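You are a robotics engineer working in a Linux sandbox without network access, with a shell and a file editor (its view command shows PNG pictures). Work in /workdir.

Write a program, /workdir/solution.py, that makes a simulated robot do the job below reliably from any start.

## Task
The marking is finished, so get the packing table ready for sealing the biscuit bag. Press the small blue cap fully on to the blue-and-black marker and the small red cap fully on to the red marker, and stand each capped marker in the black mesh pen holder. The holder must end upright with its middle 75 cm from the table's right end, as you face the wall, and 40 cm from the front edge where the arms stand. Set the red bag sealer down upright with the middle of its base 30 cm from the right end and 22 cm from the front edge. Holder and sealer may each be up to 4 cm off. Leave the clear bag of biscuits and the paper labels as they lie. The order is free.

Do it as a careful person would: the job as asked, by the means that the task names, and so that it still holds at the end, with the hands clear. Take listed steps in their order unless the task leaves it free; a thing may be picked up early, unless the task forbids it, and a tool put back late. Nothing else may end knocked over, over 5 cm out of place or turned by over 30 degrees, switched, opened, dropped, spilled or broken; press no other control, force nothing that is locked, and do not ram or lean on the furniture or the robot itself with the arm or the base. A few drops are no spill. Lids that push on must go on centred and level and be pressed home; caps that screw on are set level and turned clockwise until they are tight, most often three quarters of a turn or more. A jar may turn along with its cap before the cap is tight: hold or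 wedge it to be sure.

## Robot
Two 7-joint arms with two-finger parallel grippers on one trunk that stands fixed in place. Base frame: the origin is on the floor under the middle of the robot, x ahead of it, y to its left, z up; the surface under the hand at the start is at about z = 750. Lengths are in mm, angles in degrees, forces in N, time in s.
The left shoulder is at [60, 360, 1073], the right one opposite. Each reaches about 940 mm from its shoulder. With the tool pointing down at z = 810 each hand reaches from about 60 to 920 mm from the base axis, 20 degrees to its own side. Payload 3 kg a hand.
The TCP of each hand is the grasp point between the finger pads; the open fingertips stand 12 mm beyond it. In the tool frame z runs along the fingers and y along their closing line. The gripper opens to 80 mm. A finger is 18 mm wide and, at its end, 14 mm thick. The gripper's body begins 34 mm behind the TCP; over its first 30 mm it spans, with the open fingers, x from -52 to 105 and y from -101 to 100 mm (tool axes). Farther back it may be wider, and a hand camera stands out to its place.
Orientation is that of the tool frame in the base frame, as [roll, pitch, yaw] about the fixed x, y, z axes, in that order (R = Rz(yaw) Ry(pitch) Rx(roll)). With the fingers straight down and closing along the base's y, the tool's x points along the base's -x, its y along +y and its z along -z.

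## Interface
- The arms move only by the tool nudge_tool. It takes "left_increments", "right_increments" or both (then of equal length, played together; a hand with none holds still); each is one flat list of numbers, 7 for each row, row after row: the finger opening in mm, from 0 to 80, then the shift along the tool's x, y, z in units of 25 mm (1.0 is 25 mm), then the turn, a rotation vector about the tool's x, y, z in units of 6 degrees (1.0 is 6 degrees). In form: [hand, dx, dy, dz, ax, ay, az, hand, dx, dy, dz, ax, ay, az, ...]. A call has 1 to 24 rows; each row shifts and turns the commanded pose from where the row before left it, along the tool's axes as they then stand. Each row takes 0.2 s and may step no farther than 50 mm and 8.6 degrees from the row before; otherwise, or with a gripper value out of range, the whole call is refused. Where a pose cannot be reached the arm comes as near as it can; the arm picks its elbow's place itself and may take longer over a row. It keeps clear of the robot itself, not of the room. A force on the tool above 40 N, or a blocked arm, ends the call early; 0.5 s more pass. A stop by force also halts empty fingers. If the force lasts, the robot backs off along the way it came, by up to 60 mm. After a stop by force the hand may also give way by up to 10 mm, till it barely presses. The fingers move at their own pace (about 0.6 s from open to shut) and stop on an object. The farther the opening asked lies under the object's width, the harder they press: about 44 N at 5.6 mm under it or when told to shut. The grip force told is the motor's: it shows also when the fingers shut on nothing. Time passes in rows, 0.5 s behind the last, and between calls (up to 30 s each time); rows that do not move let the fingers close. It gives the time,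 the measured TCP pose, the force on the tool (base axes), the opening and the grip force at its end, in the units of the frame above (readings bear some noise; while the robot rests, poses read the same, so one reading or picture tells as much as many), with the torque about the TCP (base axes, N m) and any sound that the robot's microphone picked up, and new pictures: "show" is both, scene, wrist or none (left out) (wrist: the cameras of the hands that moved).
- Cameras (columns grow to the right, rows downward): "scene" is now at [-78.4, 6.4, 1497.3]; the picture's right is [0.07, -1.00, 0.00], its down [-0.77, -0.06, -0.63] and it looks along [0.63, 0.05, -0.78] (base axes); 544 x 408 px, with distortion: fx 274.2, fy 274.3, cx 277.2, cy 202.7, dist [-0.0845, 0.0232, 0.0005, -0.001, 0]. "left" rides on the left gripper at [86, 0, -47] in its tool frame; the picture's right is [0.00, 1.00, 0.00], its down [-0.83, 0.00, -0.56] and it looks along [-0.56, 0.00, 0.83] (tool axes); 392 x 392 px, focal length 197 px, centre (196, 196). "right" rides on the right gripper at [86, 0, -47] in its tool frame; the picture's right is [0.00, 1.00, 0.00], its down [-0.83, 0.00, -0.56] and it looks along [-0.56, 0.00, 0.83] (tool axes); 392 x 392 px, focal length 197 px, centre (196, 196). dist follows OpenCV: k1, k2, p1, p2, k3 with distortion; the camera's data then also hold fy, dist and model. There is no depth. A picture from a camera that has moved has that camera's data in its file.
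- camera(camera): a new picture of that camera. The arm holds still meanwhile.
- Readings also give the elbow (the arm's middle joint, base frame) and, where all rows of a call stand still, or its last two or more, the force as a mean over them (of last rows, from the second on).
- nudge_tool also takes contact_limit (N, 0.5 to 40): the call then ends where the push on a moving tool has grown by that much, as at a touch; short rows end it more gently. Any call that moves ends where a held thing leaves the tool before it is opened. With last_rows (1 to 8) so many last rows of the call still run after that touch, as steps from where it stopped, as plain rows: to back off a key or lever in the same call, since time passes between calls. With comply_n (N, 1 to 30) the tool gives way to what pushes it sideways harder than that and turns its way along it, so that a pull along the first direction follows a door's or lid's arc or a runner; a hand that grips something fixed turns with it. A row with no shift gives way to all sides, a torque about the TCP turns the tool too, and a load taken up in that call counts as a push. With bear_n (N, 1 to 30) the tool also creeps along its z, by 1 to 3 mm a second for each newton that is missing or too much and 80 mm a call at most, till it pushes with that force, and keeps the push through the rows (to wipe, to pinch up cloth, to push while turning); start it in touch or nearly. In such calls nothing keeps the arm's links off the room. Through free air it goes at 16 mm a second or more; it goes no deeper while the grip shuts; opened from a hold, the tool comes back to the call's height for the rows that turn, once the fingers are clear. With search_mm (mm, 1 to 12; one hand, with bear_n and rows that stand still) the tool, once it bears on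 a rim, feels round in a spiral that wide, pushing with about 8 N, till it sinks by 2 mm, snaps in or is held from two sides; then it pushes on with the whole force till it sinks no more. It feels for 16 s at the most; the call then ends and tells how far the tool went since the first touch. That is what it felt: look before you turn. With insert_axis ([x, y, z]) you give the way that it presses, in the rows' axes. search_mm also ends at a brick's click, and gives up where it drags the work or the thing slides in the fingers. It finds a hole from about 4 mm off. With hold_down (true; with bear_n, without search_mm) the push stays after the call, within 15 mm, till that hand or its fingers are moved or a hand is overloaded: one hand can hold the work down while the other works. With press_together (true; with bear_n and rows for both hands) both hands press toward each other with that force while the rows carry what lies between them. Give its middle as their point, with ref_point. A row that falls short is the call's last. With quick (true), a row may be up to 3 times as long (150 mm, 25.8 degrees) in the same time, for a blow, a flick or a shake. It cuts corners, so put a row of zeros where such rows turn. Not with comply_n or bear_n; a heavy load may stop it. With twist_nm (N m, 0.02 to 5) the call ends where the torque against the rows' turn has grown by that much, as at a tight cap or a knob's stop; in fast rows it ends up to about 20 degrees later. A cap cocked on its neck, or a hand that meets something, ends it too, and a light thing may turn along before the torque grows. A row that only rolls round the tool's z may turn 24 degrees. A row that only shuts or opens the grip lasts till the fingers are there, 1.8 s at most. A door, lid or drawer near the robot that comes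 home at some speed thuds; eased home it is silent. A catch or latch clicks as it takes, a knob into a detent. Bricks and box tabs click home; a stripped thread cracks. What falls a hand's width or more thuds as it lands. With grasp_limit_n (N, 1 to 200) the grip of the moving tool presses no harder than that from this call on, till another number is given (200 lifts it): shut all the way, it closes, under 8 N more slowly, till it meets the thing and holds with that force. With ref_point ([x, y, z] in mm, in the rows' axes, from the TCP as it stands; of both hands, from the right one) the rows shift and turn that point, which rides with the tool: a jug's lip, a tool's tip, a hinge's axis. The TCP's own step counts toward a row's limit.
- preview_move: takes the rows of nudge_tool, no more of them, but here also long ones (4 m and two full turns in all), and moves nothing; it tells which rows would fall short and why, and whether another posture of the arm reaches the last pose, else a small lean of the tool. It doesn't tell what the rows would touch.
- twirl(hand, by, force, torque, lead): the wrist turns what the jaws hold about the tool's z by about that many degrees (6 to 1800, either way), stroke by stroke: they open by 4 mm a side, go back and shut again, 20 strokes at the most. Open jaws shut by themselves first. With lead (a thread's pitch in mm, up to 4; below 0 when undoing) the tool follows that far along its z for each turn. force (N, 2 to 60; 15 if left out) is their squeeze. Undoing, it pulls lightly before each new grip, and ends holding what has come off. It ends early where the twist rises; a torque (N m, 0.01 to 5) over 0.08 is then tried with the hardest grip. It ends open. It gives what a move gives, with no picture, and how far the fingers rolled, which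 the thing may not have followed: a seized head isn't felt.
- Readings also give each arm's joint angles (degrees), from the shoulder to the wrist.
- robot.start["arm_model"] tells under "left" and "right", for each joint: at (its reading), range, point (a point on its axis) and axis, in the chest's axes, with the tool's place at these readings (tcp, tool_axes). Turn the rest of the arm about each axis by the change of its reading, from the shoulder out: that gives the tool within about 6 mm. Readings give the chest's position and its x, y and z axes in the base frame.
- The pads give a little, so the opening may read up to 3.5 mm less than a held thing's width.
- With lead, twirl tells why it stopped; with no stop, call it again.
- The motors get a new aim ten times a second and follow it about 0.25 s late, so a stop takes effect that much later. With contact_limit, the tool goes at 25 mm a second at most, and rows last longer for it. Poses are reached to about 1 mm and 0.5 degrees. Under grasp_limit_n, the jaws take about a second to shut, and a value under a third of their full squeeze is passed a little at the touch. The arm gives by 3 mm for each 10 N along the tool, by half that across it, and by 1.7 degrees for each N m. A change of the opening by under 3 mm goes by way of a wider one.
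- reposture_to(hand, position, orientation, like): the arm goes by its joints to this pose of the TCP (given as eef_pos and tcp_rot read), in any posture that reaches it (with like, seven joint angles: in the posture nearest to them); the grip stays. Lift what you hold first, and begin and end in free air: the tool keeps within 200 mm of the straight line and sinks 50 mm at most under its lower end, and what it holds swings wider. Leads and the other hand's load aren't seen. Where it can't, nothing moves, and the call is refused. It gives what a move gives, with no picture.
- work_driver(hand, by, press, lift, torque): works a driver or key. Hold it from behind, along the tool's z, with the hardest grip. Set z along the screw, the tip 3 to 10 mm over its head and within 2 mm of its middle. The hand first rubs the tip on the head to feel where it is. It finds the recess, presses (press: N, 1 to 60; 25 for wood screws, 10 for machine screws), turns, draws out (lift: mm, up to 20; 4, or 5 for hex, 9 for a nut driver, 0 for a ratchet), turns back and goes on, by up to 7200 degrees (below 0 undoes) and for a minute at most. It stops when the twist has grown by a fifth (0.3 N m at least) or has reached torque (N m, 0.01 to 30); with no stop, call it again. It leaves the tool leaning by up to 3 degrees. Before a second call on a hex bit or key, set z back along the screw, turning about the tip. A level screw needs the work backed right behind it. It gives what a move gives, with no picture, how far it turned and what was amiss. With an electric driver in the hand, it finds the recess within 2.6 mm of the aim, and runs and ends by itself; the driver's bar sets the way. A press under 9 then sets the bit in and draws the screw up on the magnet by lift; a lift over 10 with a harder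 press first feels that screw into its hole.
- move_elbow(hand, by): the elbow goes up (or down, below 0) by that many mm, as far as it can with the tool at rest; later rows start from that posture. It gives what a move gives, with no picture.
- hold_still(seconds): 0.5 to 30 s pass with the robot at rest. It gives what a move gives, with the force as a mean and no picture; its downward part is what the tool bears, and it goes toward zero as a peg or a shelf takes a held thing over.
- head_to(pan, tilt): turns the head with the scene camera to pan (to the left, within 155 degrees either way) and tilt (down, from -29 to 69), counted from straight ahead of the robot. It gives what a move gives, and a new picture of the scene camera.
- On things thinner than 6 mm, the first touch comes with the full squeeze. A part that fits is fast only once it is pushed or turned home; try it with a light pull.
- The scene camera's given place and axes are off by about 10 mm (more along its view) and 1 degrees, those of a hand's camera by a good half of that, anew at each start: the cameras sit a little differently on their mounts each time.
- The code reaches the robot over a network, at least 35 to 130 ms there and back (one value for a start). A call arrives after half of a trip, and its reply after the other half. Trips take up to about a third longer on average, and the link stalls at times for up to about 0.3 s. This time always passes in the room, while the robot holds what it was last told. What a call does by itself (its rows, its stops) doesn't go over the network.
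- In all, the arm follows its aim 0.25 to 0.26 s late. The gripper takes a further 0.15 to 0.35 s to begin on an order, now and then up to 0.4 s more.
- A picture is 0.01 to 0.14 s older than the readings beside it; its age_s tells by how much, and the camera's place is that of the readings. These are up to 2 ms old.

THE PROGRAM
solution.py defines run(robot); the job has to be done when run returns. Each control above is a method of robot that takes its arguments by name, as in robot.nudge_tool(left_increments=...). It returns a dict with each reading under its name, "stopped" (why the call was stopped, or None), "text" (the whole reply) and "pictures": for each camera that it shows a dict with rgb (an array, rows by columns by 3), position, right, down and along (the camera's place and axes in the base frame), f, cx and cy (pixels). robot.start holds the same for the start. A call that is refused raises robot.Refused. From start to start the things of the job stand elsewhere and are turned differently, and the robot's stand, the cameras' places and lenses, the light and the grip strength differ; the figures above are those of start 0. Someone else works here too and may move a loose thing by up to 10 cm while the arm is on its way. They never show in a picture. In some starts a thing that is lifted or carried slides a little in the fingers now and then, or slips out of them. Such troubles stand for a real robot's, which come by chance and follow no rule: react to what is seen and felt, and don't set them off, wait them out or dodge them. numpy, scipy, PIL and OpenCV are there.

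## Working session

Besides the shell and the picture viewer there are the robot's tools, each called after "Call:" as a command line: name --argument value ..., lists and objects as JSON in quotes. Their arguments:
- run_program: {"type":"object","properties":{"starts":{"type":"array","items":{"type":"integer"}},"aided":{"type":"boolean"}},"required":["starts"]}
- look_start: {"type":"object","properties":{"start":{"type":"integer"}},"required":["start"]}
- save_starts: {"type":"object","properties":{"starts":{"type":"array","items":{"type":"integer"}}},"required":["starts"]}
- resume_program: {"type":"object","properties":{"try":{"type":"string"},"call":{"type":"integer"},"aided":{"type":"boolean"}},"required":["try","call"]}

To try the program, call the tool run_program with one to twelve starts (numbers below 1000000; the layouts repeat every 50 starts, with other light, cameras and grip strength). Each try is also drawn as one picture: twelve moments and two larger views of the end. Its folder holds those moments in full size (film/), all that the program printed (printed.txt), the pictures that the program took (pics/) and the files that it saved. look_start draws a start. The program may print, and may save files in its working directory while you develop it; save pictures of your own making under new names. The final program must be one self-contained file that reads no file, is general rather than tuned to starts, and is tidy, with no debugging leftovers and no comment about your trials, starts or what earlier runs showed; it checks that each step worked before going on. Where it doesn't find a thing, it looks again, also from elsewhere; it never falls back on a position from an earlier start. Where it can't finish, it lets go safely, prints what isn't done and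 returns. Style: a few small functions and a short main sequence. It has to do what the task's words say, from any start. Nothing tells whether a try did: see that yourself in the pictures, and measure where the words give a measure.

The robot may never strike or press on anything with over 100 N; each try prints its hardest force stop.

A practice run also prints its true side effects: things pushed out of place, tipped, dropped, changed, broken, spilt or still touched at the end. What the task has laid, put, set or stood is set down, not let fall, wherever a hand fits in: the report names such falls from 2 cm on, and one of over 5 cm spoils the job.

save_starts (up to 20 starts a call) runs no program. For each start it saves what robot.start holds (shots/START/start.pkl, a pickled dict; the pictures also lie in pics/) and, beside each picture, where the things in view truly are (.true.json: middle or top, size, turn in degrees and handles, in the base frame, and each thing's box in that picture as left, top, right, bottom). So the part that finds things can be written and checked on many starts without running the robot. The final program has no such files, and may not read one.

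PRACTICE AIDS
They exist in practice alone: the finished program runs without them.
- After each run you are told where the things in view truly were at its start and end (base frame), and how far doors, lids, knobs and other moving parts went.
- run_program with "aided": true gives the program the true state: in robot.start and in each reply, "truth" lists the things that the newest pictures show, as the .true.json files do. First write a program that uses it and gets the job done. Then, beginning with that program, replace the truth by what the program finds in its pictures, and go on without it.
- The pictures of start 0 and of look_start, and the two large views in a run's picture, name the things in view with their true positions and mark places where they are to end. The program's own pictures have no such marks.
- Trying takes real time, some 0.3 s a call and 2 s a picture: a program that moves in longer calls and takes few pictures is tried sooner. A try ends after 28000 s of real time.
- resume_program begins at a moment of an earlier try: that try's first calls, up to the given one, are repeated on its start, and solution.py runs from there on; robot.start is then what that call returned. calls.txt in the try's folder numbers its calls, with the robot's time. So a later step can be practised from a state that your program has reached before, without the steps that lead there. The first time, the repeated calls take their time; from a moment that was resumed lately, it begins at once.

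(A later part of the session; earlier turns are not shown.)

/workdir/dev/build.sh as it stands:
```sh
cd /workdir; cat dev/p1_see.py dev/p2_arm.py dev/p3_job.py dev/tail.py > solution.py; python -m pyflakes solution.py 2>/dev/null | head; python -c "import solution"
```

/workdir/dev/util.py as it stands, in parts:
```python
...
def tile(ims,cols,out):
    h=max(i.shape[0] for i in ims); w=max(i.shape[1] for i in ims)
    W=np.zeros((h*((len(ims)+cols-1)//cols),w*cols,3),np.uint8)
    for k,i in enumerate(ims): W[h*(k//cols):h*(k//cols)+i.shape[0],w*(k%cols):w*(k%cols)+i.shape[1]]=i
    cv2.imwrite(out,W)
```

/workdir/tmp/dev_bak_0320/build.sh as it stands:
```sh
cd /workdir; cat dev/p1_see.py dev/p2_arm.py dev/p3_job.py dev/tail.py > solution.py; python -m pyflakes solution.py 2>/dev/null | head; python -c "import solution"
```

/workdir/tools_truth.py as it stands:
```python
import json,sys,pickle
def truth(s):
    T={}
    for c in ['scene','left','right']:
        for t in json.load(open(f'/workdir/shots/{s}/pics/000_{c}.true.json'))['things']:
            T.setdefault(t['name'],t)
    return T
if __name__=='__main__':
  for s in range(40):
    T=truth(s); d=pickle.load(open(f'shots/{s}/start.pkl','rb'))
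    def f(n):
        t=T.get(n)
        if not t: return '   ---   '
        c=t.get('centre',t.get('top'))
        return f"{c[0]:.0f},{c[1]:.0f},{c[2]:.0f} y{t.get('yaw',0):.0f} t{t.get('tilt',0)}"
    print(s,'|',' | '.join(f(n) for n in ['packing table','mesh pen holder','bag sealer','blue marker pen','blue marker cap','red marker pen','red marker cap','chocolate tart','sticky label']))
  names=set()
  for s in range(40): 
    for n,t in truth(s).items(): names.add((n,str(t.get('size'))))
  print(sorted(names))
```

Call:
run_program --starts '[40,41,42,43,44,45,46,47,48,49]'

```text
start 40: the program ran to its end; ended at 275 s after 140 calls; force stops 0; side effects: none; picture: runs/037_start40/film.png
truly, at the start (base frame, mm): mesh pen holder middle [661.0, 257.0, 796.0], turned 71.0 degrees; packing table top [690.0, 0.0, 750.0], turned -90.0 degrees; blue marker pen middle [405.0, 80.0, 755.0], turned -90.0 degrees; red marker pen middle [535.0, -250.0, 755.0], turned -90.0 degrees; bag sealer middle [780.0, -207.0, 789.0], turned -13.0 degrees; sealer arm middle [712.0, -191.0, 919.0], turned to 0.1 degrees (shut 0.0, open 70.0); sticky label middle [569.0, 187.0, 752.0], turned -59.0 degrees; backing paper middle [569.0, 187.0, 750.0], turned -59.0 degrees; red marker cap middle [570.0, -200.0, 763.0], turned -90.0 degrees; blue marker cap middle [600.0, 100.0, 763.0], turned -90.0 degrees; pillow biscuit middle [544.0, -106.0, 755.0], turned -102.0 degrees; chocolate tart middle [560.0, -82.0, 766.0], turned -33.0 degrees; pillow biscuit middle [549.0, -86.0, 755.0], turned -68.0 degrees; pillow biscuit middle [584.0, -70.0, 755.0], turned -60.0 degrees; pillow biscuit middle [534.0, -56.0, 765.0], turned 32.0 degrees; pillow biscuit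 middle [534.0, -67.0, 755.0], turned -3.0 degrees
truly, at the end (base frame, mm): mesh pen holder middle [745.0, 84.0, 796.0], turned 70.0 degrees; packing table top [690.0, 0.0, 750.0], turned -90.0 degrees; blue marker pen middle [709.0, 67.0, 818.0], turned 128.0 degrees; red marker pen middle [728.0, 118.0, 818.0], turned -24.0 degrees; bag sealer middle [554.0, -362.0, 789.0], turned -14.0 degrees; sealer arm middle [485.0, -345.0, 920.0], turned to 0.0 degrees (shut 0.0, open 70.0); sealer timer dial middle [678.0, -392.0, 780.0], turned to 77.1 degrees (shut 0.0, open 270.0); red marker cap middle [722.0, 133.0, 871.0], turned -74.0 degrees; sticky label middle [569.0, 187.0, 752.0], turned -59.0 degrees; blue marker cap middle [696.0, 61.0, 872.0], turned -103.0 degrees; chocolate tart middle [560.0, -82.0, 766.0], turned -33.0 degrees; pillow biscuit middle [544.0, -106.0, 755.0], turned -102.0 degrees; pillow biscuit middle [584.0, -70.0, 755.0], turned -60.0 degrees; pillow biscuit middle [534.0, -56.0, 765.0], turned 32.0 degrees; pillow biscuit middle [554.0, -60.0, 755.0], turned 20.0 degrees; biscuit bag middle [607.0, -49.0, 755.0]
truly, parts that move: sealer arm turns from 0 (shut) to 70 (open) degrees: 0.1 at the start, -0 to 0.1 on the way, 0 at the end; sealer switch pin slides from 0 (shut) to 5 (open) mm: -0 at the start, -0 to -0 on the way, -0 at the end; sealer timer dial turns from 0 (shut) to 270 (open) degrees: 77.1 at the start, 77.1 to 77.1 on the way, 77.1 at the end
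The table is ready.

start 41: the program ran to its end; ended at 432 s after 201 calls; force stops 1, the hardest at 40 N; side effects: marker leans, it doesn't stand upright; label was pushed out of place; picture: runs/037_start41/film.png
truly, at the start (base frame, mm): mesh pen holder middle [664.0, 332.0, 796.0], turned -75.0 degrees; packing table top [690.0, 50.0, 750.0], turned -90.0 degrees; blue marker pen middle [405.0, 130.0, 755.0], turned -90.0 degrees; red marker pen middle [535.0, -200.0, 755.0], turned -90.0 degrees; bag sealer middle [784.0, -282.0, 789.0], turned -30.0 degrees; sealer arm middle [723.0, -247.0, 919.0], turned to 0.1 degrees (shut 0.0, open 70.0); sticky label middle [570.0, 237.0, 752.0], turned -59.0 degrees; backing paper middle [570.0, 237.0, 750.0], turned -59.0 degrees; blue marker cap middle [600.0, 150.0, 763.0], turned -90.0 degrees; red marker cap middle [570.0, -150.0, 763.0], turned -89.0 degrees; pillow biscuit middle [540.0, 16.0, 767.0], turned 23.0 degrees; chocolate tart middle [554.0, 18.0, 756.0], turned -72.0 degrees; pillow biscuit middle [509.0, 21.0, 755.0], turned -69.0 degrees; pillow biscuit middle [527.0, 15.0, 755.0], turned 16.0 degrees; pillow biscuit middle [587.0, 4.0, 755.0], turned -52.0 degrees; pillow biscuit middle [534.0, -6.0, 765.0], turned 32.0 degrees
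truly, at the end (base frame, mm): mesh pen holder middle [748.0, 131.0, 796.0], turned -75.0 degrees; packing table top [690.0, 50.0, 750.0], turned -90.0 degrees; blue marker pen middle [743.0, 134.0, 802.0], turned 79.0 degrees; red marker pen middle [768.0, 165.0, 818.0], turned -34.0 degrees; bag sealer middle [568.0, -319.0, 789.0], turned -30.0 degrees; sealer arm middle [507.0, -284.0, 920.0], turned to -0.0 degrees (shut 0.0, open 70.0); sticky label middle [545.0, 238.0, 752.0], turned -100.0 degrees; blue marker cap middle [592.0, 234.0, 755.0], turned 1.0 degrees; red marker cap middle [775.0, 178.0, 872.0], turned -78.0 degrees; pillow biscuit middle [544.0, -56.0, 755.0], turned -102.0 degrees; pillow biscuit middle [540.0, 16.0, 767.0], turned 23.0 degrees; chocolate tart middle [560.0, -32.0, 766.0], turned -33.0 degrees; pillow biscuit middle [509.0, 21.0, 755.0], turned -69.0 degrees; pillow biscuit middle [527.0, 15.0, 755.0], turned 16.0 degrees; chocolate tart middle [554.0, 18.0, 756.0], turned -72.0 degrees
truly, parts that move: sealer arm turns from 0 (shut) to 70 (open) degrees: 0.1 at the start, -0 to 0.2 on the way, -0 at the end; sealer timer dial turns from 0 (shut) to 270 (open) degrees: 77.1 at the start, 77.1 to 77.1 on the way, 77.1 at the end
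The table is ready.

start 42: the program ran to its end; ended at 260 s after 140 calls; force stops 0; side effects: none; picture: runs/037_start42/film.png
truly, at the start (base frame, mm): mesh pen holder middle [733.0, 230.0, 796.0], turned 76.0 degrees; packing table top [740.0, 100.0, 750.0], turned -90.0 degrees; blue marker pen middle [455.0, 180.0, 755.0], turned -90.0 degrees; red marker pen middle [585.0, -150.0, 755.0], turned -90.0 degrees; bag sealer middle [746.0, -287.0, 789.0], turned -125.0 degrees; sealer arm middle [786.0, -229.0, 919.0], turned to 0.1 degrees (shut 0.0, open 70.0); blue marker cap middle [650.0, 200.0, 763.0], turned -90.0 degrees; sticky label middle [620.0, 287.0, 752.0], turned -59.0 degrees; pillow biscuit middle [590.0, 66.0, 767.0], turned 23.0 degrees; red marker cap middle [620.0, -100.0, 763.0], turned -90.0 degrees; pillow biscuit middle [559.0, 70.0, 755.0], turned -69.0 degrees; chocolate tart middle [604.0, 68.0, 756.0], turned -72.0 degrees; pillow biscuit middle [584.0, 44.0, 765.0], turned 32.0 degrees; pillow biscuit middle [577.0, 65.0, 755.0], turned 16.0 degrees; pillow biscuit middle [582.0, 50.0, 755.0], turned 27.0 degrees; pillow biscuit middle [637.0, 54.0, 755.0], turned -52.0 degrees
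truly, at the end (base frame, mm): mesh pen holder middle [798.0, 185.0, 796.0], turned 76.0 degrees; packing table top [740.0, 100.0, 750.0], turned -90.0 degrees; blue marker pen middle [779.0, 218.0, 818.0], turned -175.0 degrees; red marker pen middle [765.0, 165.0, 818.0], turned -28.0 degrees; bag sealer middle [618.0, -260.0, 789.0], turned -125.0 degrees; sealer arm middle [659.0, -202.0, 920.0], turned to -0.0 degrees (shut 0.0, open 70.0); sealer timer dial middle [544.0, -364.0, 780.0], turned to 77.1 degrees (shut 0.0, open 270.0); sticky label middle [620.0, 287.0, 752.0], turned -59.0 degrees; blue marker cap middle [769.0, 231.0, 871.0], turned -70.0 degrees; red marker cap middle [752.0, 157.0, 872.0], turned -80.0 degrees; pillow biscuit middle [559.0, 70.0, 755.0], turned -69.0 degrees; pillow biscuit middle [590.0, 66.0, 767.0], turned 23.0 degrees; pillow biscuit middle [577.0, 65.0, 755.0], turned 16.0 degrees; chocolate tart middle [604.0, 68.0, 756.0], turned -72.0 degrees; pillow biscuit middle [584.0, 44.0, 765.0], turned 32.0 degrees; pillow biscuit middle [584.0, 33.0, 755.0], turned -3.0 degrees
truly, parts that move: sealer arm turns from 0 (shut) to 70 (open) degrees: 0.1 at the start, 0 to 0.2 on the way, -0 at the end; sealer timer dial turns from 0 (shut) to 270 (open) degrees: 77.1 at the start, 77.1 to 77.1 on the way, 77.1 at the end; sealer switch pin slides from 0 (shut) to 5 (open) mm: -0 at the start, -0 to -0 on the way, -0 at the end
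The table is ready.

start 43: the program ran to its end; ended at 297 s after 158 calls; force stops 0; side effects: none; picture: runs/037_start43/film.png
truly, at the start (base frame, mm): mesh pen holder middle [675.0, 241.0, 796.0], turned 56.0 degrees; packing table top [690.0, 100.0, 750.0], turned -90.0 degrees; blue marker pen middle [405.0, 180.0, 755.0], turned -90.0 degrees; red marker pen middle [535.0, -150.0, 755.0], turned -90.0 degrees; bag sealer middle [760.0, -290.0, 789.0], turned -35.0 degrees; sealer arm middle [702.0, -250.0, 919.0], turned to 0.1 degrees (shut 0.0, open 70.0); blue marker cap middle [600.0, 200.0, 763.0], turned -90.0 degrees; sticky label middle [570.0, 287.0, 752.0], turned -59.0 degrees; red marker cap middle [570.0, -100.0, 763.0], turned -90.0 degrees; pillow biscuit middle [540.0, 66.0, 767.0], turned 23.0 degrees; chocolate tart middle [554.0, 68.0, 756.0], turned -72.0 degrees; pillow biscuit middle [509.0, 71.0, 755.0], turned -69.0 degrees; pillow biscuit middle [527.0, 65.0, 755.0], turned 16.0 degrees; pillow biscuit middle [534.0, 44.0, 765.0], turned 32.0 degrees; pillow biscuit middle [532.0, 50.0, 755.0], turned 27.0 degrees; pillow biscuit middle [587.0, 54.0, 755.0], turned -52.0 degrees
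truly, at the end (base frame, mm): mesh pen holder middle [751.0, 184.0, 796.0], turned 56.0 degrees; packing table top [690.0, 100.0, 750.0], turned -90.0 degrees; blue marker pen middle [713.0, 177.0, 818.0], turned 142.0 degrees; red marker pen middle [744.0, 223.0, 818.0], turned -19.0 degrees; bag sealer middle [569.0, -265.0, 789.0], turned -17.0 degrees; sealer arm middle [501.0, -245.0, 920.0], turned to -0.0 degrees (shut 0.0, open 70.0); blue marker cap middle [698.0, 174.0, 872.0], turned -87.0 degrees; red marker cap middle [741.0, 236.0, 873.0], turned -69.0 degrees; sealer timer dial middle [692.0, -302.0, 780.0], turned to 77.1 degrees (shut 0.0, open 270.0); sticky label middle [570.0, 287.0, 752.0], turned -59.0 degrees; pillow biscuit middle [540.0, 66.0, 767.0], turned 23.0 degrees; pillow biscuit middle [509.0, 71.0, 755.0], turned -69.0 degrees; pillow biscuit middle [527.0, 65.0, 755.0], turned 16.0 degrees; chocolate tart middle [554.0, 68.0, 756.0], turned -72.0 degrees; pillow biscuit middle [534.0, 44.0, 765.0], turned 32.0 degrees; pillow biscuit middle [532.0, 50.0, 755.0], turned 27.0 degrees
truly, parts that move: sealer arm turns from 0 (shut) to 70 (open) degrees: 0.1 at the start, 0 to 0.1 on the way, -0 at the end; sealer timer dial turns from 0 (shut) to 270 (open) degrees: 77.1 at the start, 77.1 to 77.1 on the way, 77.1 at the end
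The table is ready.

start 44: the program ran to its end; ended at 276 s after 144 calls; force stops 0; side effects: none; picture: runs/037_start44/film.png
truly, at the start (base frame, mm): mesh pen holder middle [736.0, 202.0, 796.0], turned -125.0 degrees; packing table top [740.0, 50.0, 750.0], turned -90.0 degrees; blue marker pen middle [455.0, 130.0, 755.0], turned -90.0 degrees; red marker pen middle [585.0, -200.0, 755.0], turned -90.0 degrees; bag sealer middle [818.0, -234.0, 789.0], turned -23.0 degrees; sealer arm middle [753.0, -207.0, 919.0], turned to 0.1 degrees (shut 0.0, open 70.0); blue marker cap middle [650.0, 150.0, 763.0], turned -90.0 degrees; sticky label middle [620.0, 237.0, 752.0], turned -59.0 degrees; backing paper middle [620.0, 237.0, 750.0], turned -59.0 degrees; pillow biscuit middle [590.0, 16.0, 767.0], turned 23.0 degrees; chocolate tart middle [604.0, 18.0, 756.0], turned -72.0 degrees; pillow biscuit middle [637.0, 4.0, 755.0], turned -52.0 degrees; pillow biscuit middle [577.0, 15.0, 755.0], turned 16.0 degrees; pillow biscuit middle [559.0, 20.0, 755.0], turned -69.0 degrees; biscuit bag middle [657.0, 1.0, 755.0]; pillow biscuit middle [584.0, -6.0, 765.0], turned 32.0 degrees
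truly, at the end (base frame, mm): mesh pen holder middle [799.0, 130.0, 796.0], turned -125.0 degrees; packing table top [740.0, 50.0, 750.0], turned -90.0 degrees; blue marker pen middle [762.0, 124.0, 818.0], turned 161.0 degrees; red marker pen middle [792.0, 168.0, 818.0], turned -18.0 degrees; bag sealer middle [629.0, -322.0, 789.0], turned -23.0 degrees; sealer arm middle [564.0, -295.0, 919.0], turned to 0.1 degrees (shut 0.0, open 70.0); sticky label middle [620.0, 237.0, 752.0], turned -59.0 degrees; blue marker cap middle [745.0, 121.0, 871.0], turned -89.0 degrees; red marker cap middle [789.0, 183.0, 872.0], turned -70.0 degrees; pillow biscuit middle [594.0, -56.0, 755.0], turned -102.0 degrees; chocolate tart middle [610.0, -32.0, 766.0], turned -33.0 degrees; pillow biscuit middle [559.0, 20.0, 755.0], turned -69.0 degrees; pillow biscuit middle [590.0, 16.0, 767.0], turned 23.0 degrees; pillow biscuit middle [634.0, -20.0, 755.0], turned -60.0 degrees
truly, parts that move: sealer arm turns from 0 (shut) to 70 (open) degrees: 0.1 at the start, -0 to 0.1 on the way, 0.1 at the end
The table is ready.

start 45: the program ran to its end; ended at 308 s after 163 calls; force stops 0; side effects: none; picture: runs/037_start45/film.png
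truly, at the start (base frame, mm): mesh pen holder middle [632.0, 264.0, 796.0], turned -32.0 degrees; packing table top [640.0, 50.0, 750.0], turned -90.0 degrees; blue marker pen middle [355.0, 130.0, 755.0], turned -90.0 degrees; red marker pen middle [485.0, -200.0, 755.0], turned -90.0 degrees; bag sealer middle [750.0, -320.0, 789.0], turned 4.0 degrees; sealer arm middle [680.0, -325.0, 919.0], turned to 0.1 degrees (shut 0.0, open 70.0); red marker cap middle [520.0, -150.0, 763.0], turned -90.0 degrees; sticky label middle [520.0, 237.0, 752.0], turned -59.0 degrees; blue marker cap middle [550.0, 150.0, 763.0], turned -90.0 degrees; pillow biscuit middle [494.0, -56.0, 755.0], turned -102.0 degrees; chocolate tart middle [510.0, -32.0, 766.0], turned -33.0 degrees; pillow biscuit middle [484.0, -6.0, 765.0], turned 32.0 degrees; pillow biscuit middle [534.0, -20.0, 755.0], turned -60.0 degrees; pillow biscuit middle [484.0, -17.0, 755.0], turned -3.0 degrees; pillow biscuit middle [504.0, -10.0, 755.0], turned 20.0 degrees; pillow biscuit middle [522.0, -5.0, 755.0], turned -2.0 degrees
truly, at the end (base frame, mm): mesh pen holder middle [701.0, 130.0, 796.0], turned -32.0 degrees; packing table top [640.0, 50.0, 750.0], turned -90.0 degrees; blue marker pen middle [664.0, 122.0, 818.0], turned 162.0 degrees; red marker pen middle [693.0, 168.0, 818.0], turned 4.0 degrees; bag sealer middle [521.0, -319.0, 789.0], turned 3.0 degrees; sealer arm middle [450.0, -323.0, 920.0], turned to 0.0 degrees (shut 0.0, open 70.0); red marker cap middle [689.0, 182.0, 872.0], turned -67.0 degrees; sealer timer dial middle [648.0, -311.0, 780.0], turned to 77.1 degrees (shut 0.0, open 270.0); sticky label middle [520.0, 237.0, 752.0], turned -59.0 degrees; pillow biscuit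 middle [490.0, 16.0, 767.0], turned 23.0 degrees; pillow biscuit middle [459.0, 21.0, 755.0], turned -69.0 degrees; chocolate tart middle [504.0, 18.0, 756.0], turned -72.0 degrees; pillow biscuit middle [477.0, 15.0, 755.0], turned 16.0 degrees; pillow biscuit middle [484.0, -6.0, 765.0], turned 32.0 degrees; chocolate tart middle [510.0, -32.0, 766.0], turned -33.0 degrees; pillow biscuit middle [494.0, -56.0, 755.0], turned -102.0 degrees
truly, parts that move: sealer arm turns from 0 (shut) to 70 (open) degrees: 0.1 at the start, -0 to 0.1 on the way, 0 at the end; sealer timer dial turns from 0 (shut) to 270 (open) degrees: 77.1 at the start, 77.1 to 77.1 on the way, 77.1 at the end
The table is ready.

start 46: the program ran to its end; ended at 268 s after 137 calls; force stops 0; side effects: none; picture: runs/037_start46/film.png
truly, at the start (base frame, mm): mesh pen holder middle [632.0, 205.0, 796.0], turned -79.0 degrees; packing table top [640.0, 50.0, 750.0], turned -90.0 degrees; blue marker pen middle [355.0, 130.0, 755.0], turned -90.0 degrees; red marker pen middle [485.0, -200.0, 755.0], turned -90.0 degrees; bag sealer middle [635.0, -259.0, 789.0], turned 107.0 degrees; sealer arm middle [656.0, -326.0, 919.0], turned to 0.1 degrees (shut 0.0, open 70.0); blue marker cap middle [550.0, 150.0, 763.0], turned -90.0 degrees; sticky label middle [520.0, 237.0, 752.0], turned -59.0 degrees; backing paper middle [520.0, 237.0, 750.0], turned -59.0 degrees; sealer timer dial middle [597.0, -137.0, 780.0], turned to 77.1 degrees (shut 0.0, open 270.0); red marker cap middle [520.0, -150.0, 763.0], turned -90.0 degrees; pillow biscuit middle [490.0, 16.0, 767.0], turned 23.0 degrees; chocolate tart middle [504.0, 18.0, 756.0], turned -72.0 degrees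; pillow biscuit middle [537.0, 4.0, 755.0], turned -52.0 degrees; biscuit bag middle [557.0, 1.0, 755.0]; pillow biscuit middle [477.0, 15.0, 755.0], turned 16.0 degrees
truly, at the end (base frame, mm): mesh pen holder middle [700.0, 128.0, 796.0], turned -78.0 degrees; packing table top [640.0, 50.0, 750.0], turned -90.0 degrees; blue marker pen middle [667.0, 149.0, 818.0], turned 177.0 degrees; red marker pen middle [678.0, 94.0, 818.0], turned -30.0 degrees; bag sealer middle [516.0, -312.0, 789.0], turned 107.0 degrees; sealer arm middle [536.0, -379.0, 919.0], turned to 0.2 degrees (shut 0.0, open 70.0); blue marker cap middle [655.0, 157.0, 873.0], turned -71.0 degrees; sticky label middle [520.0, 237.0, 752.0], turned -59.0 degrees; red marker cap middle [672.0, 83.0, 873.0], turned -101.0 degrees; sealer timer dial middle [478.0, -189.0, 780.0], turned to 77.1 degrees (shut 0.0, open 270.0); pillow biscuit middle [490.0, 16.0, 767.0], turned 23.0 degrees; pillow biscuit middle [459.0, 21.0, 755.0], turned -69.0 degrees; chocolate tart middle [504.0, 18.0, 756.0], turned -72.0 degrees; pillow biscuit middle [477.0, 15.0, 755.0], turned 16.0 degrees; pillow biscuit middle [484.0, -6.0, 765.0], turned 32.0 degrees; chocolate tart middle [510.0, -32.0, 766.0], turned -33.0 degrees
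truly, parts that move: sealer arm turns from 0 (shut) to 70 (open) degrees: 0.1 at the start, -0 to 0.2 on the way, 0.2 at the end; sealer timer dial turns from 0 (shut) to 270 (open) degrees: 77.1 at the start, 77.1 to 77.1 on the way, 77.1 at the end; sealer switch pin slides from 0 (shut) to 5 (open) mm: -0 at the start, -0 to -0 on the way, -0 at the end
The table is ready.

start 47: the program ran to its end; ended at 269 s after 146 calls; force stops 0; side effects: none; picture: runs/037_start47/film.png
truly, at the start (base frame, mm): mesh pen holder middle [679.0, 207.0, 796.0], turned 146.0 degrees; packing table top [690.0, 50.0, 750.0], turned -90.0 degrees; blue marker pen middle [405.0, 130.0, 755.0], turned -90.0 degrees; red marker pen middle [535.0, -200.0, 755.0], turned -90.0 degrees; bag sealer middle [644.0, -352.0, 789.0], turned 157.0 degrees; sealer timer dial middle [526.0, -303.0, 780.0], turned to 77.1 degrees (shut 0.0, open 270.0); sealer arm middle [709.0, -379.0, 919.0], turned to 0.1 degrees (shut 0.0, open 70.0); red marker cap middle [570.0, -150.0, 763.0], turned -90.0 degrees; pillow biscuit middle [544.0, -56.0, 755.0], turned -102.0 degrees; blue marker cap middle [600.0, 150.0, 763.0], turned -90.0 degrees; sticky label middle [570.0, 237.0, 752.0], turned -59.0 degrees; chocolate tart middle [560.0, -32.0, 766.0], turned -33.0 degrees; pillow biscuit middle [549.0, -36.0, 755.0], turned -68.0 degrees; pillow biscuit middle [534.0, -6.0, 765.0], turned 32.0 degrees; pillow biscuit middle [534.0, -17.0, 755.0], turned -3.0 degrees; pillow biscuit middle [554.0, -10.0, 755.0], turned 20.0 degrees
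truly, at the end (base frame, mm): mesh pen holder middle [747.0, 128.0, 796.0], turned 146.0 degrees; packing table top [690.0, 50.0, 750.0], turned -90.0 degrees; blue marker pen middle [710.0, 121.0, 818.0], turned 147.0 degrees; red marker pen middle [740.0, 166.0, 818.0], turned -19.0 degrees; bag sealer middle [568.0, -323.0, 789.0], turned 156.0 degrees; sealer arm middle [632.0, -351.0, 920.0], turned to -0.0 degrees (shut 0.0, open 70.0); sticky label middle [570.0, 237.0, 752.0], turned -59.0 degrees; red marker cap middle [737.0, 181.0, 872.0], turned -68.0 degrees; sealer timer dial middle [450.0, -272.0, 780.0], turned to 77.1 degrees (shut 0.0, open 270.0); pillow biscuit middle [540.0, 16.0, 767.0], turned 23.0 degrees; pillow biscuit middle [544.0, -56.0, 755.0], turned -102.0 degrees; chocolate tart middle [560.0, -32.0, 766.0], turned -33.0 degrees; pillow biscuit middle [509.0, 21.0, 755.0], turned -69.0 degrees; pillow biscuit middle [527.0, 15.0, 755.0], turned 16.0 degrees; chocolate tart middle [554.0, 18.0, 756.0], turned -72.0 degrees
truly, parts that move: sealer timer dial turns from 0 (shut) to 270 (open) degrees: 77.1 at the start, 77.1 to 77.1 on the way, 77.1 at the end; sealer arm turns from 0 (shut) to 70 (open) degrees: 0.1 at the start, -0 to 0.1 on the way, -0 at the end; sealer switch pin slides from 0 (shut) to 5 (open) mm: -0 at the start, -0 to -0 on the way, -0 at the end
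The table is ready.

start 48: the program ran to its end; ended at 301 s after 158 calls; force stops 0; side effects: none; picture: runs/037_start48/film.png
truly, at the start (base frame, mm): mesh pen holder middle [623.0, 336.0, 796.0], turned -156.0 degrees; packing table top [640.0, 100.0, 750.0], turned -90.0 degrees; blue marker pen middle [355.0, 180.0, 755.0], turned -90.0 degrees; red marker pen middle [485.0, -150.0, 755.0], turned -90.0 degrees; bag sealer middle [646.0, -172.0, 789.0], turned 111.0 degrees; sealer arm middle [671.0, -238.0, 919.0], turned to 0.1 degrees (shut 0.0, open 70.0); sealer timer dial middle [599.0, -53.0, 780.0], turned to 77.1 degrees (shut 0.0, open 270.0); red marker cap middle [520.0, -100.0, 763.0], turned -90.0 degrees; sticky label middle [520.0, 287.0, 752.0], turned -59.0 degrees; blue marker cap middle [550.0, 200.0, 763.0], turned -90.0 degrees; chocolate tart middle [510.0, 18.0, 766.0], turned -33.0 degrees; pillow biscuit middle [494.0, -6.0, 755.0], turned -102.0 degrees
truly, at the end (base frame, mm): mesh pen holder middle [699.0, 186.0, 796.0], turned -155.0 degrees; packing table top [640.0, 100.0, 750.0], turned -90.0 degrees; blue marker pen middle [663.0, 199.0, 818.0], turned 179.0 degrees; red marker pen middle [686.0, 149.0, 818.0], turned -15.0 degrees; bag sealer middle [522.0, -272.0, 789.0], turned 112.0 degrees; sealer arm middle [548.0, -338.0, 919.0], turned to 0.1 degrees (shut 0.0, open 70.0); blue marker cap middle [649.0, 204.0, 872.0], turned -59.0 degrees; red marker cap middle [681.0, 135.0, 872.0], turned -87.0 degrees; sticky label middle [520.0, 287.0, 752.0], turned -59.0 degrees; sealer timer dial middle [475.0, -153.0, 780.0], turned to 77.1 degrees (shut 0.0, open 270.0); pillow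 biscuit middle [490.0, 66.0, 767.0], turned 23.0 degrees; pillow biscuit middle [459.0, 71.0, 755.0], turned -69.0 degrees; chocolate tart middle [504.0, 68.0, 756.0], turned -72.0 degrees; pillow biscuit middle [477.0, 65.0, 755.0], turned 16.0 degrees; pillow biscuit middle [484.0, 44.0, 765.0], turned 32.0 degrees; pillow biscuit middle [537.0, 54.0, 755.0], turned -52.0 degrees
truly, parts that move: sealer arm turns from 0 (shut) to 70 (open) degrees: 0.1 at the start, -0 to 0.7 on the way, 0.1 at the end; sealer timer dial turns from 0 (shut) to 270 (open) degrees: 77.1 at the start, 77.1 to 77.1 on the way, 77.1 at the end; sealer switch pin slides from 0 (shut) to 5 (open) mm: -0 at the start, -0 to -0 on the way, -0 at the end
The table is ready.

start 49: the program ran to its end; ended at 266 s after 138 calls; force stops 0; side effects: none; picture: runs/037_start49/film.png
truly, at the start (base frame, mm): mesh pen holder middle [704.0, 328.0, 796.0], turned -31.0 degrees; packing table top [690.0, 50.0, 750.0], turned -90.0 degrees; blue marker pen middle [405.0, 130.0, 755.0], turned -90.0 degrees; red marker pen middle [535.0, -200.0, 755.0], turned -90.0 degrees; bag sealer middle [828.0, -272.0, 789.0], turned -9.0 degrees; sticky label middle [570.0, 237.0, 752.0], turned -59.0 degrees; backing paper middle [570.0, 237.0, 750.0], turned -59.0 degrees; blue marker cap middle [600.0, 150.0, 763.0], turned -90.0 degrees; sealer arm middle [758.0, -262.0, 919.0], turned to 0.1 degrees (shut 0.0, open 70.0); red marker cap middle [570.0, -150.0, 763.0], turned -90.0 degrees; chocolate tart middle [560.0, -32.0, 766.0], turned -33.0 degrees; pillow biscuit middle [544.0, -56.0, 755.0], turned -102.0 degrees; pillow biscuit middle [534.0, -6.0,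 765.0], turned 32.0 degrees; pillow biscuit middle [534.0, -17.0, 755.0], turned -3.0 degrees; pillow biscuit middle [540.0, 16.0, 767.0], turned 23.0 degrees; pillow biscuit middle [554.0, -10.0, 755.0], turned 20.0 degrees
truly, at the end (base frame, mm): mesh pen holder middle [747.0, 133.0, 796.0], turned -31.0 degrees; packing table top [690.0, 50.0, 750.0], turned -90.0 degrees; blue marker pen middle [709.0, 124.0, 818.0], turned 145.0 degrees; red marker pen middle [738.0, 171.0, 818.0], turned -41.0 degrees; bag sealer middle [578.0, -318.0, 789.0], turned -8.0 degrees; sealer arm middle [509.0, -308.0, 919.0], turned to 0.6 degrees (shut 0.0, open 70.0); blue marker cap middle [695.0, 120.0, 872.0], turned -85.0 degrees; red marker cap middle [734.0, 186.0, 872.0], turned -66.0 degrees; sticky label middle [570.0, 237.0, 752.0], turned -59.0 degrees; pillow biscuit middle [540.0, 16.0, 767.0], turned 23.0 degrees; pillow biscuit middle [509.0, 21.0, 755.0], turned -69.0 degrees; pillow biscuit middle [544.0, -56.0, 755.0], turned -102.0 degrees; chocolate tart middle [560.0, -32.0, 766.0], turned -33.0 degrees; pillow biscuit middle [527.0, 15.0, 755.0], turned 16.0 degrees; chocolate tart middle [554.0, 18.0, 756.0], turned -72.0 degrees
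truly, parts that move: sealer arm turns from 0 (shut) to 70 (open) degrees: 0.1 at the start, -0 to 0.6 on the way, 0.6 at the end
The table is ready.
```

```bash
cd /workdir; ls runs/037_start41 runs/037_start41/pics | head -120; cut -c1-170 runs/037_start41/calls.txt | sed -n 1,140p
```

```text
runs/037_start41:
calls.txt
film
film.png
pics
printed.txt
solution.py

runs/037_start41/pics:
000_left.json
000_left.png
000_right.json
000_right.png
000_scene.json
000_scene.png
002_right.json
002_right.png
004_right.json
004_right.png
007_left.json
007_left.png
010_left.json
010_left.png
014_left.json
014_left.png
029_left.json
029_left.png
034_right.json
034_right.png
045_left.json
045_left.png
058_left.json
058_left.png
060_left.json
060_left.png
061_right.json
061_right.png
081_right.json
081_right.png
084_right.json
084_right.png
086_left.json
086_left.png
088_left.json
088_left.png
092_left.json
092_left.png
107_right.json
107_right.png
108_left.json
108_left.png
118_right.json
118_right.png
119_left.json
119_left.png
129_right.json
129_right.png
130_left.json
130_left.png
139_right.json
139_right.png
140_left.json
140_left.png
159_right.json
159_right.png
161_right.json
161_right.png
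163_left.json
163_left.png
165_left.json
165_left.png
169_right.json
169_right.png
178_left.json
178_left.png
189_left.json
189_left.png
191_left.json
191_left.png
192_right.json
192_right.png
207_right.json
207_right.png
208_left.json
208_left.png
215_right.json
215_right.png
216_left.json
216_left.png
219_right.json
219_right.png
230_right.json
230_right.png
232_right.json
232_right.png
235_right.json
235_right.png
237_left.json
237_left.png
239_left.json
239_left.png
1 2.7 s nudge_tool
2 2.8 s camera
3 4.9 s nudge_tool
4 5.0 s camera
5 7.9 s nudge_tool
6 8.1 s camera
7 10.3 s nudge_tool
8 10.4 s camera
9 25.6 s nudge_tool
10 28.6 s nudge_tool
11 28.8 s camera
12 29.9 s nudge_tool
13 30.8 s nudge_tool
14 31.6 s nudge_tool
15 35.9 s nudge_tool
16 38.0 s nudge_tool
17 39.2 s nudge_tool
18 41.8 s nudge_tool
19 45.8 s nudge_tool
20 47.9 s nudge_tool
21 49.3 s nudge_tool
22 49.5 s camera
23 53.2 s nudge_tool
24 58.9 s nudge_tool
25 59.0 s camera
26 60.2 s nudge_tool
27 61.0 s nudge_tool
28 65.3 s nudge_tool
29 66.7 s nudge_tool
30 67.9 s nudge_tool
31 69.1 s nudge_tool
32 73.5 s nudge_tool
33 77.2 s nudge_tool
34 77.3 s camera
35 78.5 s nudge_tool
36 82.7 s nudge_tool
37 84.0 s nudge_tool
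38 86.2 s nudge_tool
39 87.5 s nudge_tool
40 88.4 s nudge_tool
41 91.4 s nudge_tool
42 96.7 s nudge_tool
43 97.7 s nudge_tool
44 97.8 s camera
45 99.0 s nudge_tool
46 99.1 s camera
47 99.3 s camera
48 100.6 s nudge_tool
49 101.4 s nudge_tool
50 102.3 s nudge_tool
51 104.3 s nudge_tool
52 108.2 s nudge_tool
53 121.5 s nudge_tool
54 123.5 s nudge_tool
55 124.9 s nudge_tool
56 128.5 s nudge_tool
57 130.5 s reposture_to
58 136.9 s nudge_tool
59 137.9 s nudge_tool
60 139.0 s reposture_to
61 141.9 s nudge_tool
62 142.0 s camera
63 144.9 s nudge_tool
64 145.0 s camera
65 147.8 s nudge_tool
66 147.9 s camera
67 150.1 s nudge_tool
68 150.2 s camera
69 156.6 s nudge_tool
70 162.0 s nudge_tool
71 162.1 s camera
72 163.3 s nudge_tool
73 164.2 s nudge_tool
74 165.0 s nudge_tool
75 169.3 s nudge_tool
76 170.7 s nudge_tool
77 172.8 s nudge_tool
78 174.0 s nudge_tool
79 175.1 s nudge_tool
80 180.9 s nudge_tool
81 182.3 s nudge_tool
82 185.2 s nudge_tool
83 185.3 s camera
84 185.5 s camera
85 187.3 s nudge_tool
86 192.7 s nudge_tool
87 193.6 s nudge_tool
88 198.2 s nudge_tool
89 199.8 s nudge_tool
90 202.8 s nudge_tool
91 203.8 s nudge_tool
92 206.7 s nudge_tool
93 206.8 s camera
94 207.0 s camera
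95 213.1 s nudge_tool
96 213.9 s nudge_tool
97 218.6 s nudge_tool
98 220.0 s nudge_tool
99 222.9 s nudge_tool
100 223.9 s nudge_tool
101 226.9 s nudge_tool
102 227.0 s camera
103 227.2 s camera
104 233.4 s nudge_tool
105 234.2 s nudge_tool
106 238.7 s nudge_tool
107 240.1 s nudge_tool
108 243.8 s nudge_tool
109 244.8 s nudge_tool
110 248.5 s nudge_tool
111 248.7 s camera
112 248.9 s camera
113 255.0 s nudge_tool
114 255.9 s nudge_tool
115 260.7 s nudge_tool
116 262.2 s nudge_tool
117 268.1 s nudge_tool
118 270.6 s nudge_tool
119 274.6 s nudge_tool
120 276.6 s nudge_tool
121 278.1 s nudge_tool
122 283.7 s nudge_tool
123 284.7 s nudge_tool
124 285.7 s reposture_to
125 289.5 s nudge_tool
126 290.3 s reposture_to
127 292.6 s nudge_tool
128 292.7 s camera
129 294.9 s nudge_tool
130 295.1 s camera
131 297.9 s nudge_tool
132 298.1 s camera
133 300.2 s nudge_tool
134 300.3 s camera
135 304.9 s nudge_tool
136 307.9 s nudge_tool
137 308.0 s camera
138 309.2 s nudge_tool
139 313.6 s nudge_tool
140 314.9 s nudge_tool
```

View /workdir/runs/037_start41/film.png

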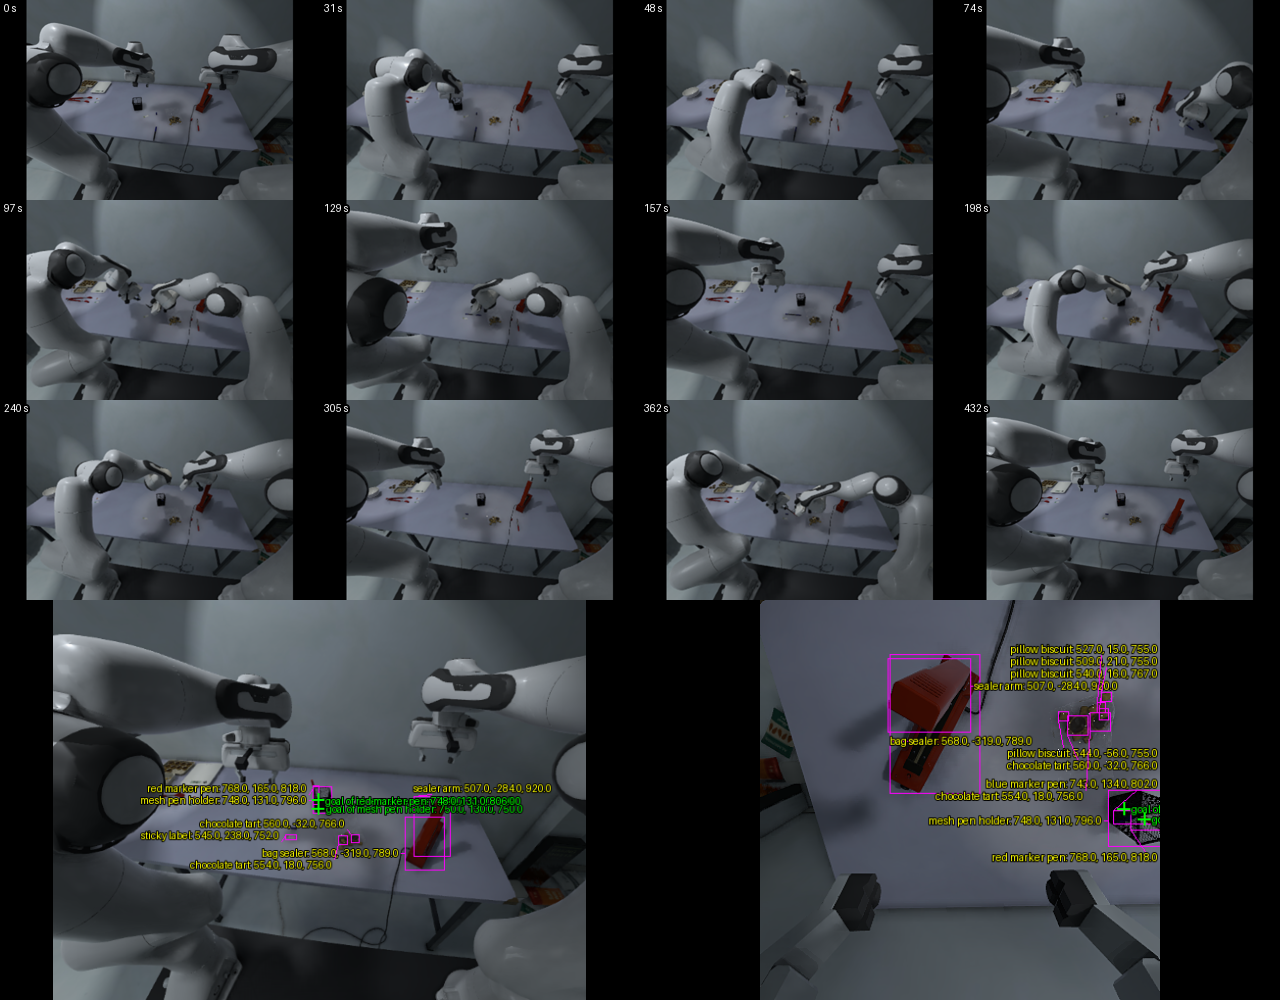

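```bash
cd /workdir/dev; sh build.sh; cat tail.py; cat t_pics.py; cat calls.py
```

```text
# ---------------------------------------------------------------- development only
import pickle as _pickle, time as _time, traceback as _tb
np.set_printoptions(precision=1, suppress=True, linewidth=170)
_run = run
WATCH = True


class _Spy:
    def __init__(self, robot):
        self._r, self.start, self.Refused, self.log = robot, robot.start, robot.Refused, []
        self.truth = {t["name"]: t for t in robot.start.get("truth", [])}

    cell, last, faults, shifts = None, {}, [], []

    def watch(self, kw, reply):
        for arm in (self.cell.left, self.cell.right):
            if arm.load and arm.side + "_increments" in kw:
                tr = {t["name"]: t for t in self._r.camera(camera=arm.side).get("truth") or []}
                t = tr.get(_NAMES[arm.load.name])
                tool = pose(reply[arm.side + "_eef_pos"], Rotation.from_euler("xyz", reply[arm.side + "_tcp_rot"], True).as_rotvec(True))
                if t:
                    p = place(inv(tool), t["centre"])
                    key = arm.side, arm.load.name
                    ref = self.last.get(key, place(arm.hold, Z * {"holder": 46, "sealer": 39}.get(arm.load.kind, 0)))
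                    if norm(p - ref) > ({"cap": 2.4, "marker": 4.5}.get(arm.load.kind, 9)):
                        print(len(self.log), "SLID", key, ref, "->", p, "w", reply[arm.side + "_gripper_width"], "z", round(tool[2, 3]), "down", -tool[2, :3], t.get("tilt"))
                        ref = p
                    self.last[key] = ref

    def inject(self, kw):
        """a test of the recoveries: open the fingers on the way"""
        import inspect
        what, where, share = self.faults[0]
        stack = ">".join(f.function for f in inspect.stack()[::-1])
        for arm in (self.cell.left, self.cell.right):
            key = arm.side + "_increments"
            if arm.load and arm.load.name == what and where in stack and key in kw:
                rows = np.reshape(kw[key], (-1, 7))[:15]
                k = int(share * len(rows))
                rows = np.vstack([rows[:k], np.zeros((4, 7)), np.zeros((5, 7))])
                rows[k:k + 4, 0] = arm.load.width + 9
                kw[key] = rows.ravel().tolist()
                print(len(self.log) + 1, "FAULT", self.faults.pop(0))

    def __getattr__(self, name):
        def call(**kw):
            if name == "nudge_tool" and self.faults:
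                self.inject(kw)
            try:
                reply = getattr(self._r, name)(**kw)
            except self.Refused as e:
                self.log.append((name, kw, str(e)))
                raise
            self.log.append((name, kw, dict(reply)))
            for t in reply.get("truth") or []:
                self.truth[t["name"]] = t
            if WATCH and name == "nudge_tool" and self.cell and self.truth and type(self._r).__name__ != "Replay":
                self.watch(kw, reply)
            if reply.get("stopped") and "as much as was asked" not in reply["stopped"]:
                print(len(self.log), "STOP", reply["stopped"])
            heard = [l for l in reply.get("text", "").splitlines() if "heard" in l and "snap" not in l]
            if heard:
                print(len(self.log), heard)
            return reply
        return call


def run(robot):
    global SPY
    SPY = _Spy(robot)
    t0 = _time.process_time()
    plan = FAULTS.get(round(robot.start["left_eef_pos"][0] + 1000 * round(robot.start["right_eef_pos"][1])), [])
    SPY.faults, SPY.shifts = [f for f in plan if isinstance(f[1], str)], [f for f in plan if not isinstance(f[1], str)]
    try:
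        _run(SPY)
    except Exception as e:
        print(len(SPY.log), "EXC", repr(e), ">".join(f"{x.name}" for x in _tb.extract_tb(e.__traceback__)[2:]), _tb.extract_tb(e.__traceback__)[-1].lineno)
        for cam in ("left", "right", "scene"):
            SPY.camera(camera=cam)
    _pickle.dump((dict(robot.start), SPY.log), open("log.pkl", "wb"))
    print("calls", len(SPY.log), "pics", sum(n == "camera" for n, _, _ in SPY.log), "cpu", round(_time.process_time() - t0))


_NAMES = {'sealer': 'bag sealer', 'holder': 'mesh pen holder', 'blue marker': 'blue marker pen', 'red marker': 'red marker pen', 'blue cap': 'blue marker cap', 'red cap': 'red marker cap'}


def DBG(tag, arm, *a):
    n = len(SPY.log)
    if tag == 'cell':
        SPY.cell = arm
    elif tag == 'press' and a[2]:
        pass
    elif tag == 'floor' and abs(a[0]) < 4:
        pass
    elif tag == 'hold':
        t = SPY.truth.get(_NAMES[arm.load.name])
        d, T = inv(a[0]) @ arm.hold, arm.pose @ arm.hold
        if norm(d[:3, 3]) > 4 or norm(turn_between(np.eye(4), d)) > 3 or (t and norm(((T[:3, 3] - t['centre']) @ T[:3, :3])[:2]) > (3.5 if arm.load.capped else 1.8)):
          print(n, 'hold', arm.load.name, 'd', d[[0, 2], 3], round(turn_between(np.eye(4), d)[1], 1), *find_hold.dbg,
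              *(('err', (T[:3, 3] - t['centre']) @ T[:3, :3]) if t else ()))
    elif tag == 'setback':
        print(n, 'SETBACK', a[0], '>'.join(x.name for x in _tb.extract_tb(a[0].__traceback__)[1:]))
    else:
        print(n, tag, *[round(x, 1) if isinstance(x, float) else x for x in a], 'F', arm.read('force') @ arm.pose[:3, :3])


_do = do


def do(cell, thing):
    for shift in list(SPY.shifts):
        name, by, when = (*shift, shift[0])[:3]
        if when == 'put':
            SPY.shifts.remove(shift)
            arm = cell.left
            stand_by(cell.right)
            pick(arm, cell.things[name], True)
            arm.move(raised(arm.pose, 40))
            arm.move(pose(np.r_[place(cell.table, (*by, 0))[:2] - (arm.pose @ arm.hold)[:2, 3], 0]) @ arm.pose)
            arm.move(raised(arm.pose, -32), 4, contact_limit=3)
            let_go(arm)
            cell.things[name].pose = None
            raise Setback("PUT")
        if when.split()[0] == thing.name.split()[0] and cell.things[name].pose is not None:
            SPY.shifts.remove(shift)
            cell.put(cell.things[name], pose((*by, 0)) @ cell.things[name].pose)
            print(len(SPY.log), "SHIFT", name, by)
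    return _do(cell, thing)


FAULTS = {}
"""python t_pics.py RUN cols scale n1 n2 ... : pictures of camera calls (log numbering)"""
from util import *
start,log=pickle.load(open(sys.argv[1]+'/log.pkl','rb')); ims=[]; sc=float(sys.argv[3])
for n in sys.argv[4:]:
    p=list(log[int(n)-1][2]['pictures'].values())[0]; im=p['rgb'].astype(float); im=(im/np.median(im)*140).clip(0,255).astype(np.uint8)
    im=cv2.resize(im[...,::-1],None,fx=sc,fy=sc,interpolation=cv2.INTER_CUBIC); cv2.putText(im,n,(3,15),0,.5,(0,255,255),1); ims.append(im)
tile(ims,int(sys.argv[2]),'/workdir/tmp/f.png')
"""python dev/calls.py RUN first last: one line a call"""
from util import *
start,log=pickle.load(open(sys.argv[1]+'/log.pkl','rb'))
for i in range(int(sys.argv[2])-1,min(len(log),int(sys.argv[3]))):
    n,k,r=log[i]
    if n!='nudge_tool': print(i+1,n,k); continue
    for h in ('left','right'):
        if h+'_increments' in k:
            print(i+1,h[0],len(k[h+'_increments'])//7,r[h+'_eef_pos'],r[h+'_tcp_rot'],'F',r[h+'_force'],'T',r[h+'_ft_torque'],'w',r[h+'_gripper_width'],r[h+'_grip_force'],k.get('contact_limit',''),(r['stopped'] or '')[14:60])
```

Call:
run_program --starts '[41]'

```text
start 41: the program ran to its end; ended at 269 s after 133 calls; force stops 0; side effects: none; picture: runs/038_start41/film.png
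truly, at the start (base frame, mm): mesh pen holder middle [664.0, 332.0, 796.0], turned -75.0 degrees; packing table top [690.0, 50.0, 750.0], turned -90.0 degrees; blue marker pen middle [405.0, 130.0, 755.0], turned -90.0 degrees; red marker pen middle [535.0, -200.0, 755.0], turned -90.0 degrees; bag sealer middle [784.0, -282.0, 789.0], turned -30.0 degrees; sealer arm middle [723.0, -247.0, 919.0], turned to 0.1 degrees (shut 0.0, open 70.0); sticky label middle [570.0, 237.0, 752.0], turned -59.0 degrees; backing paper middle [570.0, 237.0, 750.0], turned -59.0 degrees; blue marker cap middle [600.0, 150.0, 763.0], turned -90.0 degrees; red marker cap middle [570.0, -150.0, 763.0], turned -89.0 degrees; pillow biscuit middle [540.0, 16.0, 767.0], turned 23.0 degrees; chocolate tart middle [554.0, 18.0, 756.0], turned -72.0 degrees; pillow biscuit middle [509.0, 21.0, 755.0], turned -69.0 degrees; pillow biscuit middle [527.0, 15.0, 755.0], turned 16.0 degrees; pillow biscuit middle [587.0, 4.0, 755.0], turned -52.0 degrees; pillow biscuit middle [534.0, -6.0, 765.0], turned 32.0 degrees
truly, at the end (base frame, mm): mesh pen holder middle [749.0, 132.0, 796.0], turned -75.0 degrees; packing table top [690.0, 50.0, 750.0], turned -90.0 degrees; blue marker pen middle [715.0, 151.0, 818.0], turned -175.0 degrees; red marker pen middle [729.0, 98.0, 818.0], turned -30.0 degrees; bag sealer middle [570.0, -319.0, 789.0], turned -30.0 degrees; sealer arm middle [508.0, -284.0, 920.0], turned to -0.0 degrees (shut 0.0, open 70.0); blue marker cap middle [702.0, 158.0, 872.0], turned -70.0 degrees; sticky label middle [570.0, 237.0, 752.0], turned -59.0 degrees; red marker cap middle [722.0, 85.0, 872.0], turned -80.0 degrees; pillow biscuit middle [540.0, 16.0,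 767.0], turned 23.0 degrees; pillow biscuit middle [544.0, -56.0, 755.0], turned -102.0 degrees; pillow biscuit middle [509.0, 21.0, 755.0], turned -69.0 degrees; chocolate tart middle [560.0, -32.0, 766.0], turned -33.0 degrees; pillow biscuit middle [527.0, 15.0, 755.0], turned 16.0 degrees; chocolate tart middle [554.0, 18.0, 756.0], turned -72.0 degrees
truly, parts that move: sealer arm turns from 0 (shut) to 70 (open) degrees: 0.1 at the start, -0 to 0.2 on the way, -0 at the end
The table is ready.
calls 133 pics 30 cpu 22
```

```bash
cd /workdir/dev; cat > t_files.py <<'E'
"""python t_files.py RUN cols scale n1 n2 ... : saved pictures by file number"""
from util import *
ims=[]; sc=float(sys.argv[3])
for n in sys.argv[4:]:
    im=cv2.imread(glob.glob(f'{sys.argv[1]}/pics/{int(n):03d}_*.png')[0]).astype(float); im=(im/np.median(im)*140).clip(0,255).astype(np.uint8)
    im=cv2.resize(im,None,fx=sc,fy=sc,interpolation=cv2.INTER_CUBIC); cv2.putText(im,n,(3,15),0,.5,(0,255,255),1); ims.append(im)
tile(ims,int(sys.argv[2]),'/workdir/tmp/f.png')
E
python t_files.py ../runs/037_start41 3 1.2 58 60 61 86 88 92 107 108 119; cat ../runs/037_start41/pics/060_left.json; ls ../runs/037_start41/film
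```

```text
{"position": [506.8, 296.0, 945.1], "right": [0.0018, 0.7089, -0.7053], "down": [0.8308, 0.3916, 0.3956], "along": [0.5566, -0.5868, -0.5882], "f": 197.1, "cx": 196.0, "cy": 196.0, "age_s": 0.113}00_0s.png
01_31s.png
02_48s.png
03_74s.png
04_97s.png
05_129s.png
06_157s.png
07_198s.png
08_240s.png
09_305s.png
10_362s.png
11_432s.png
```

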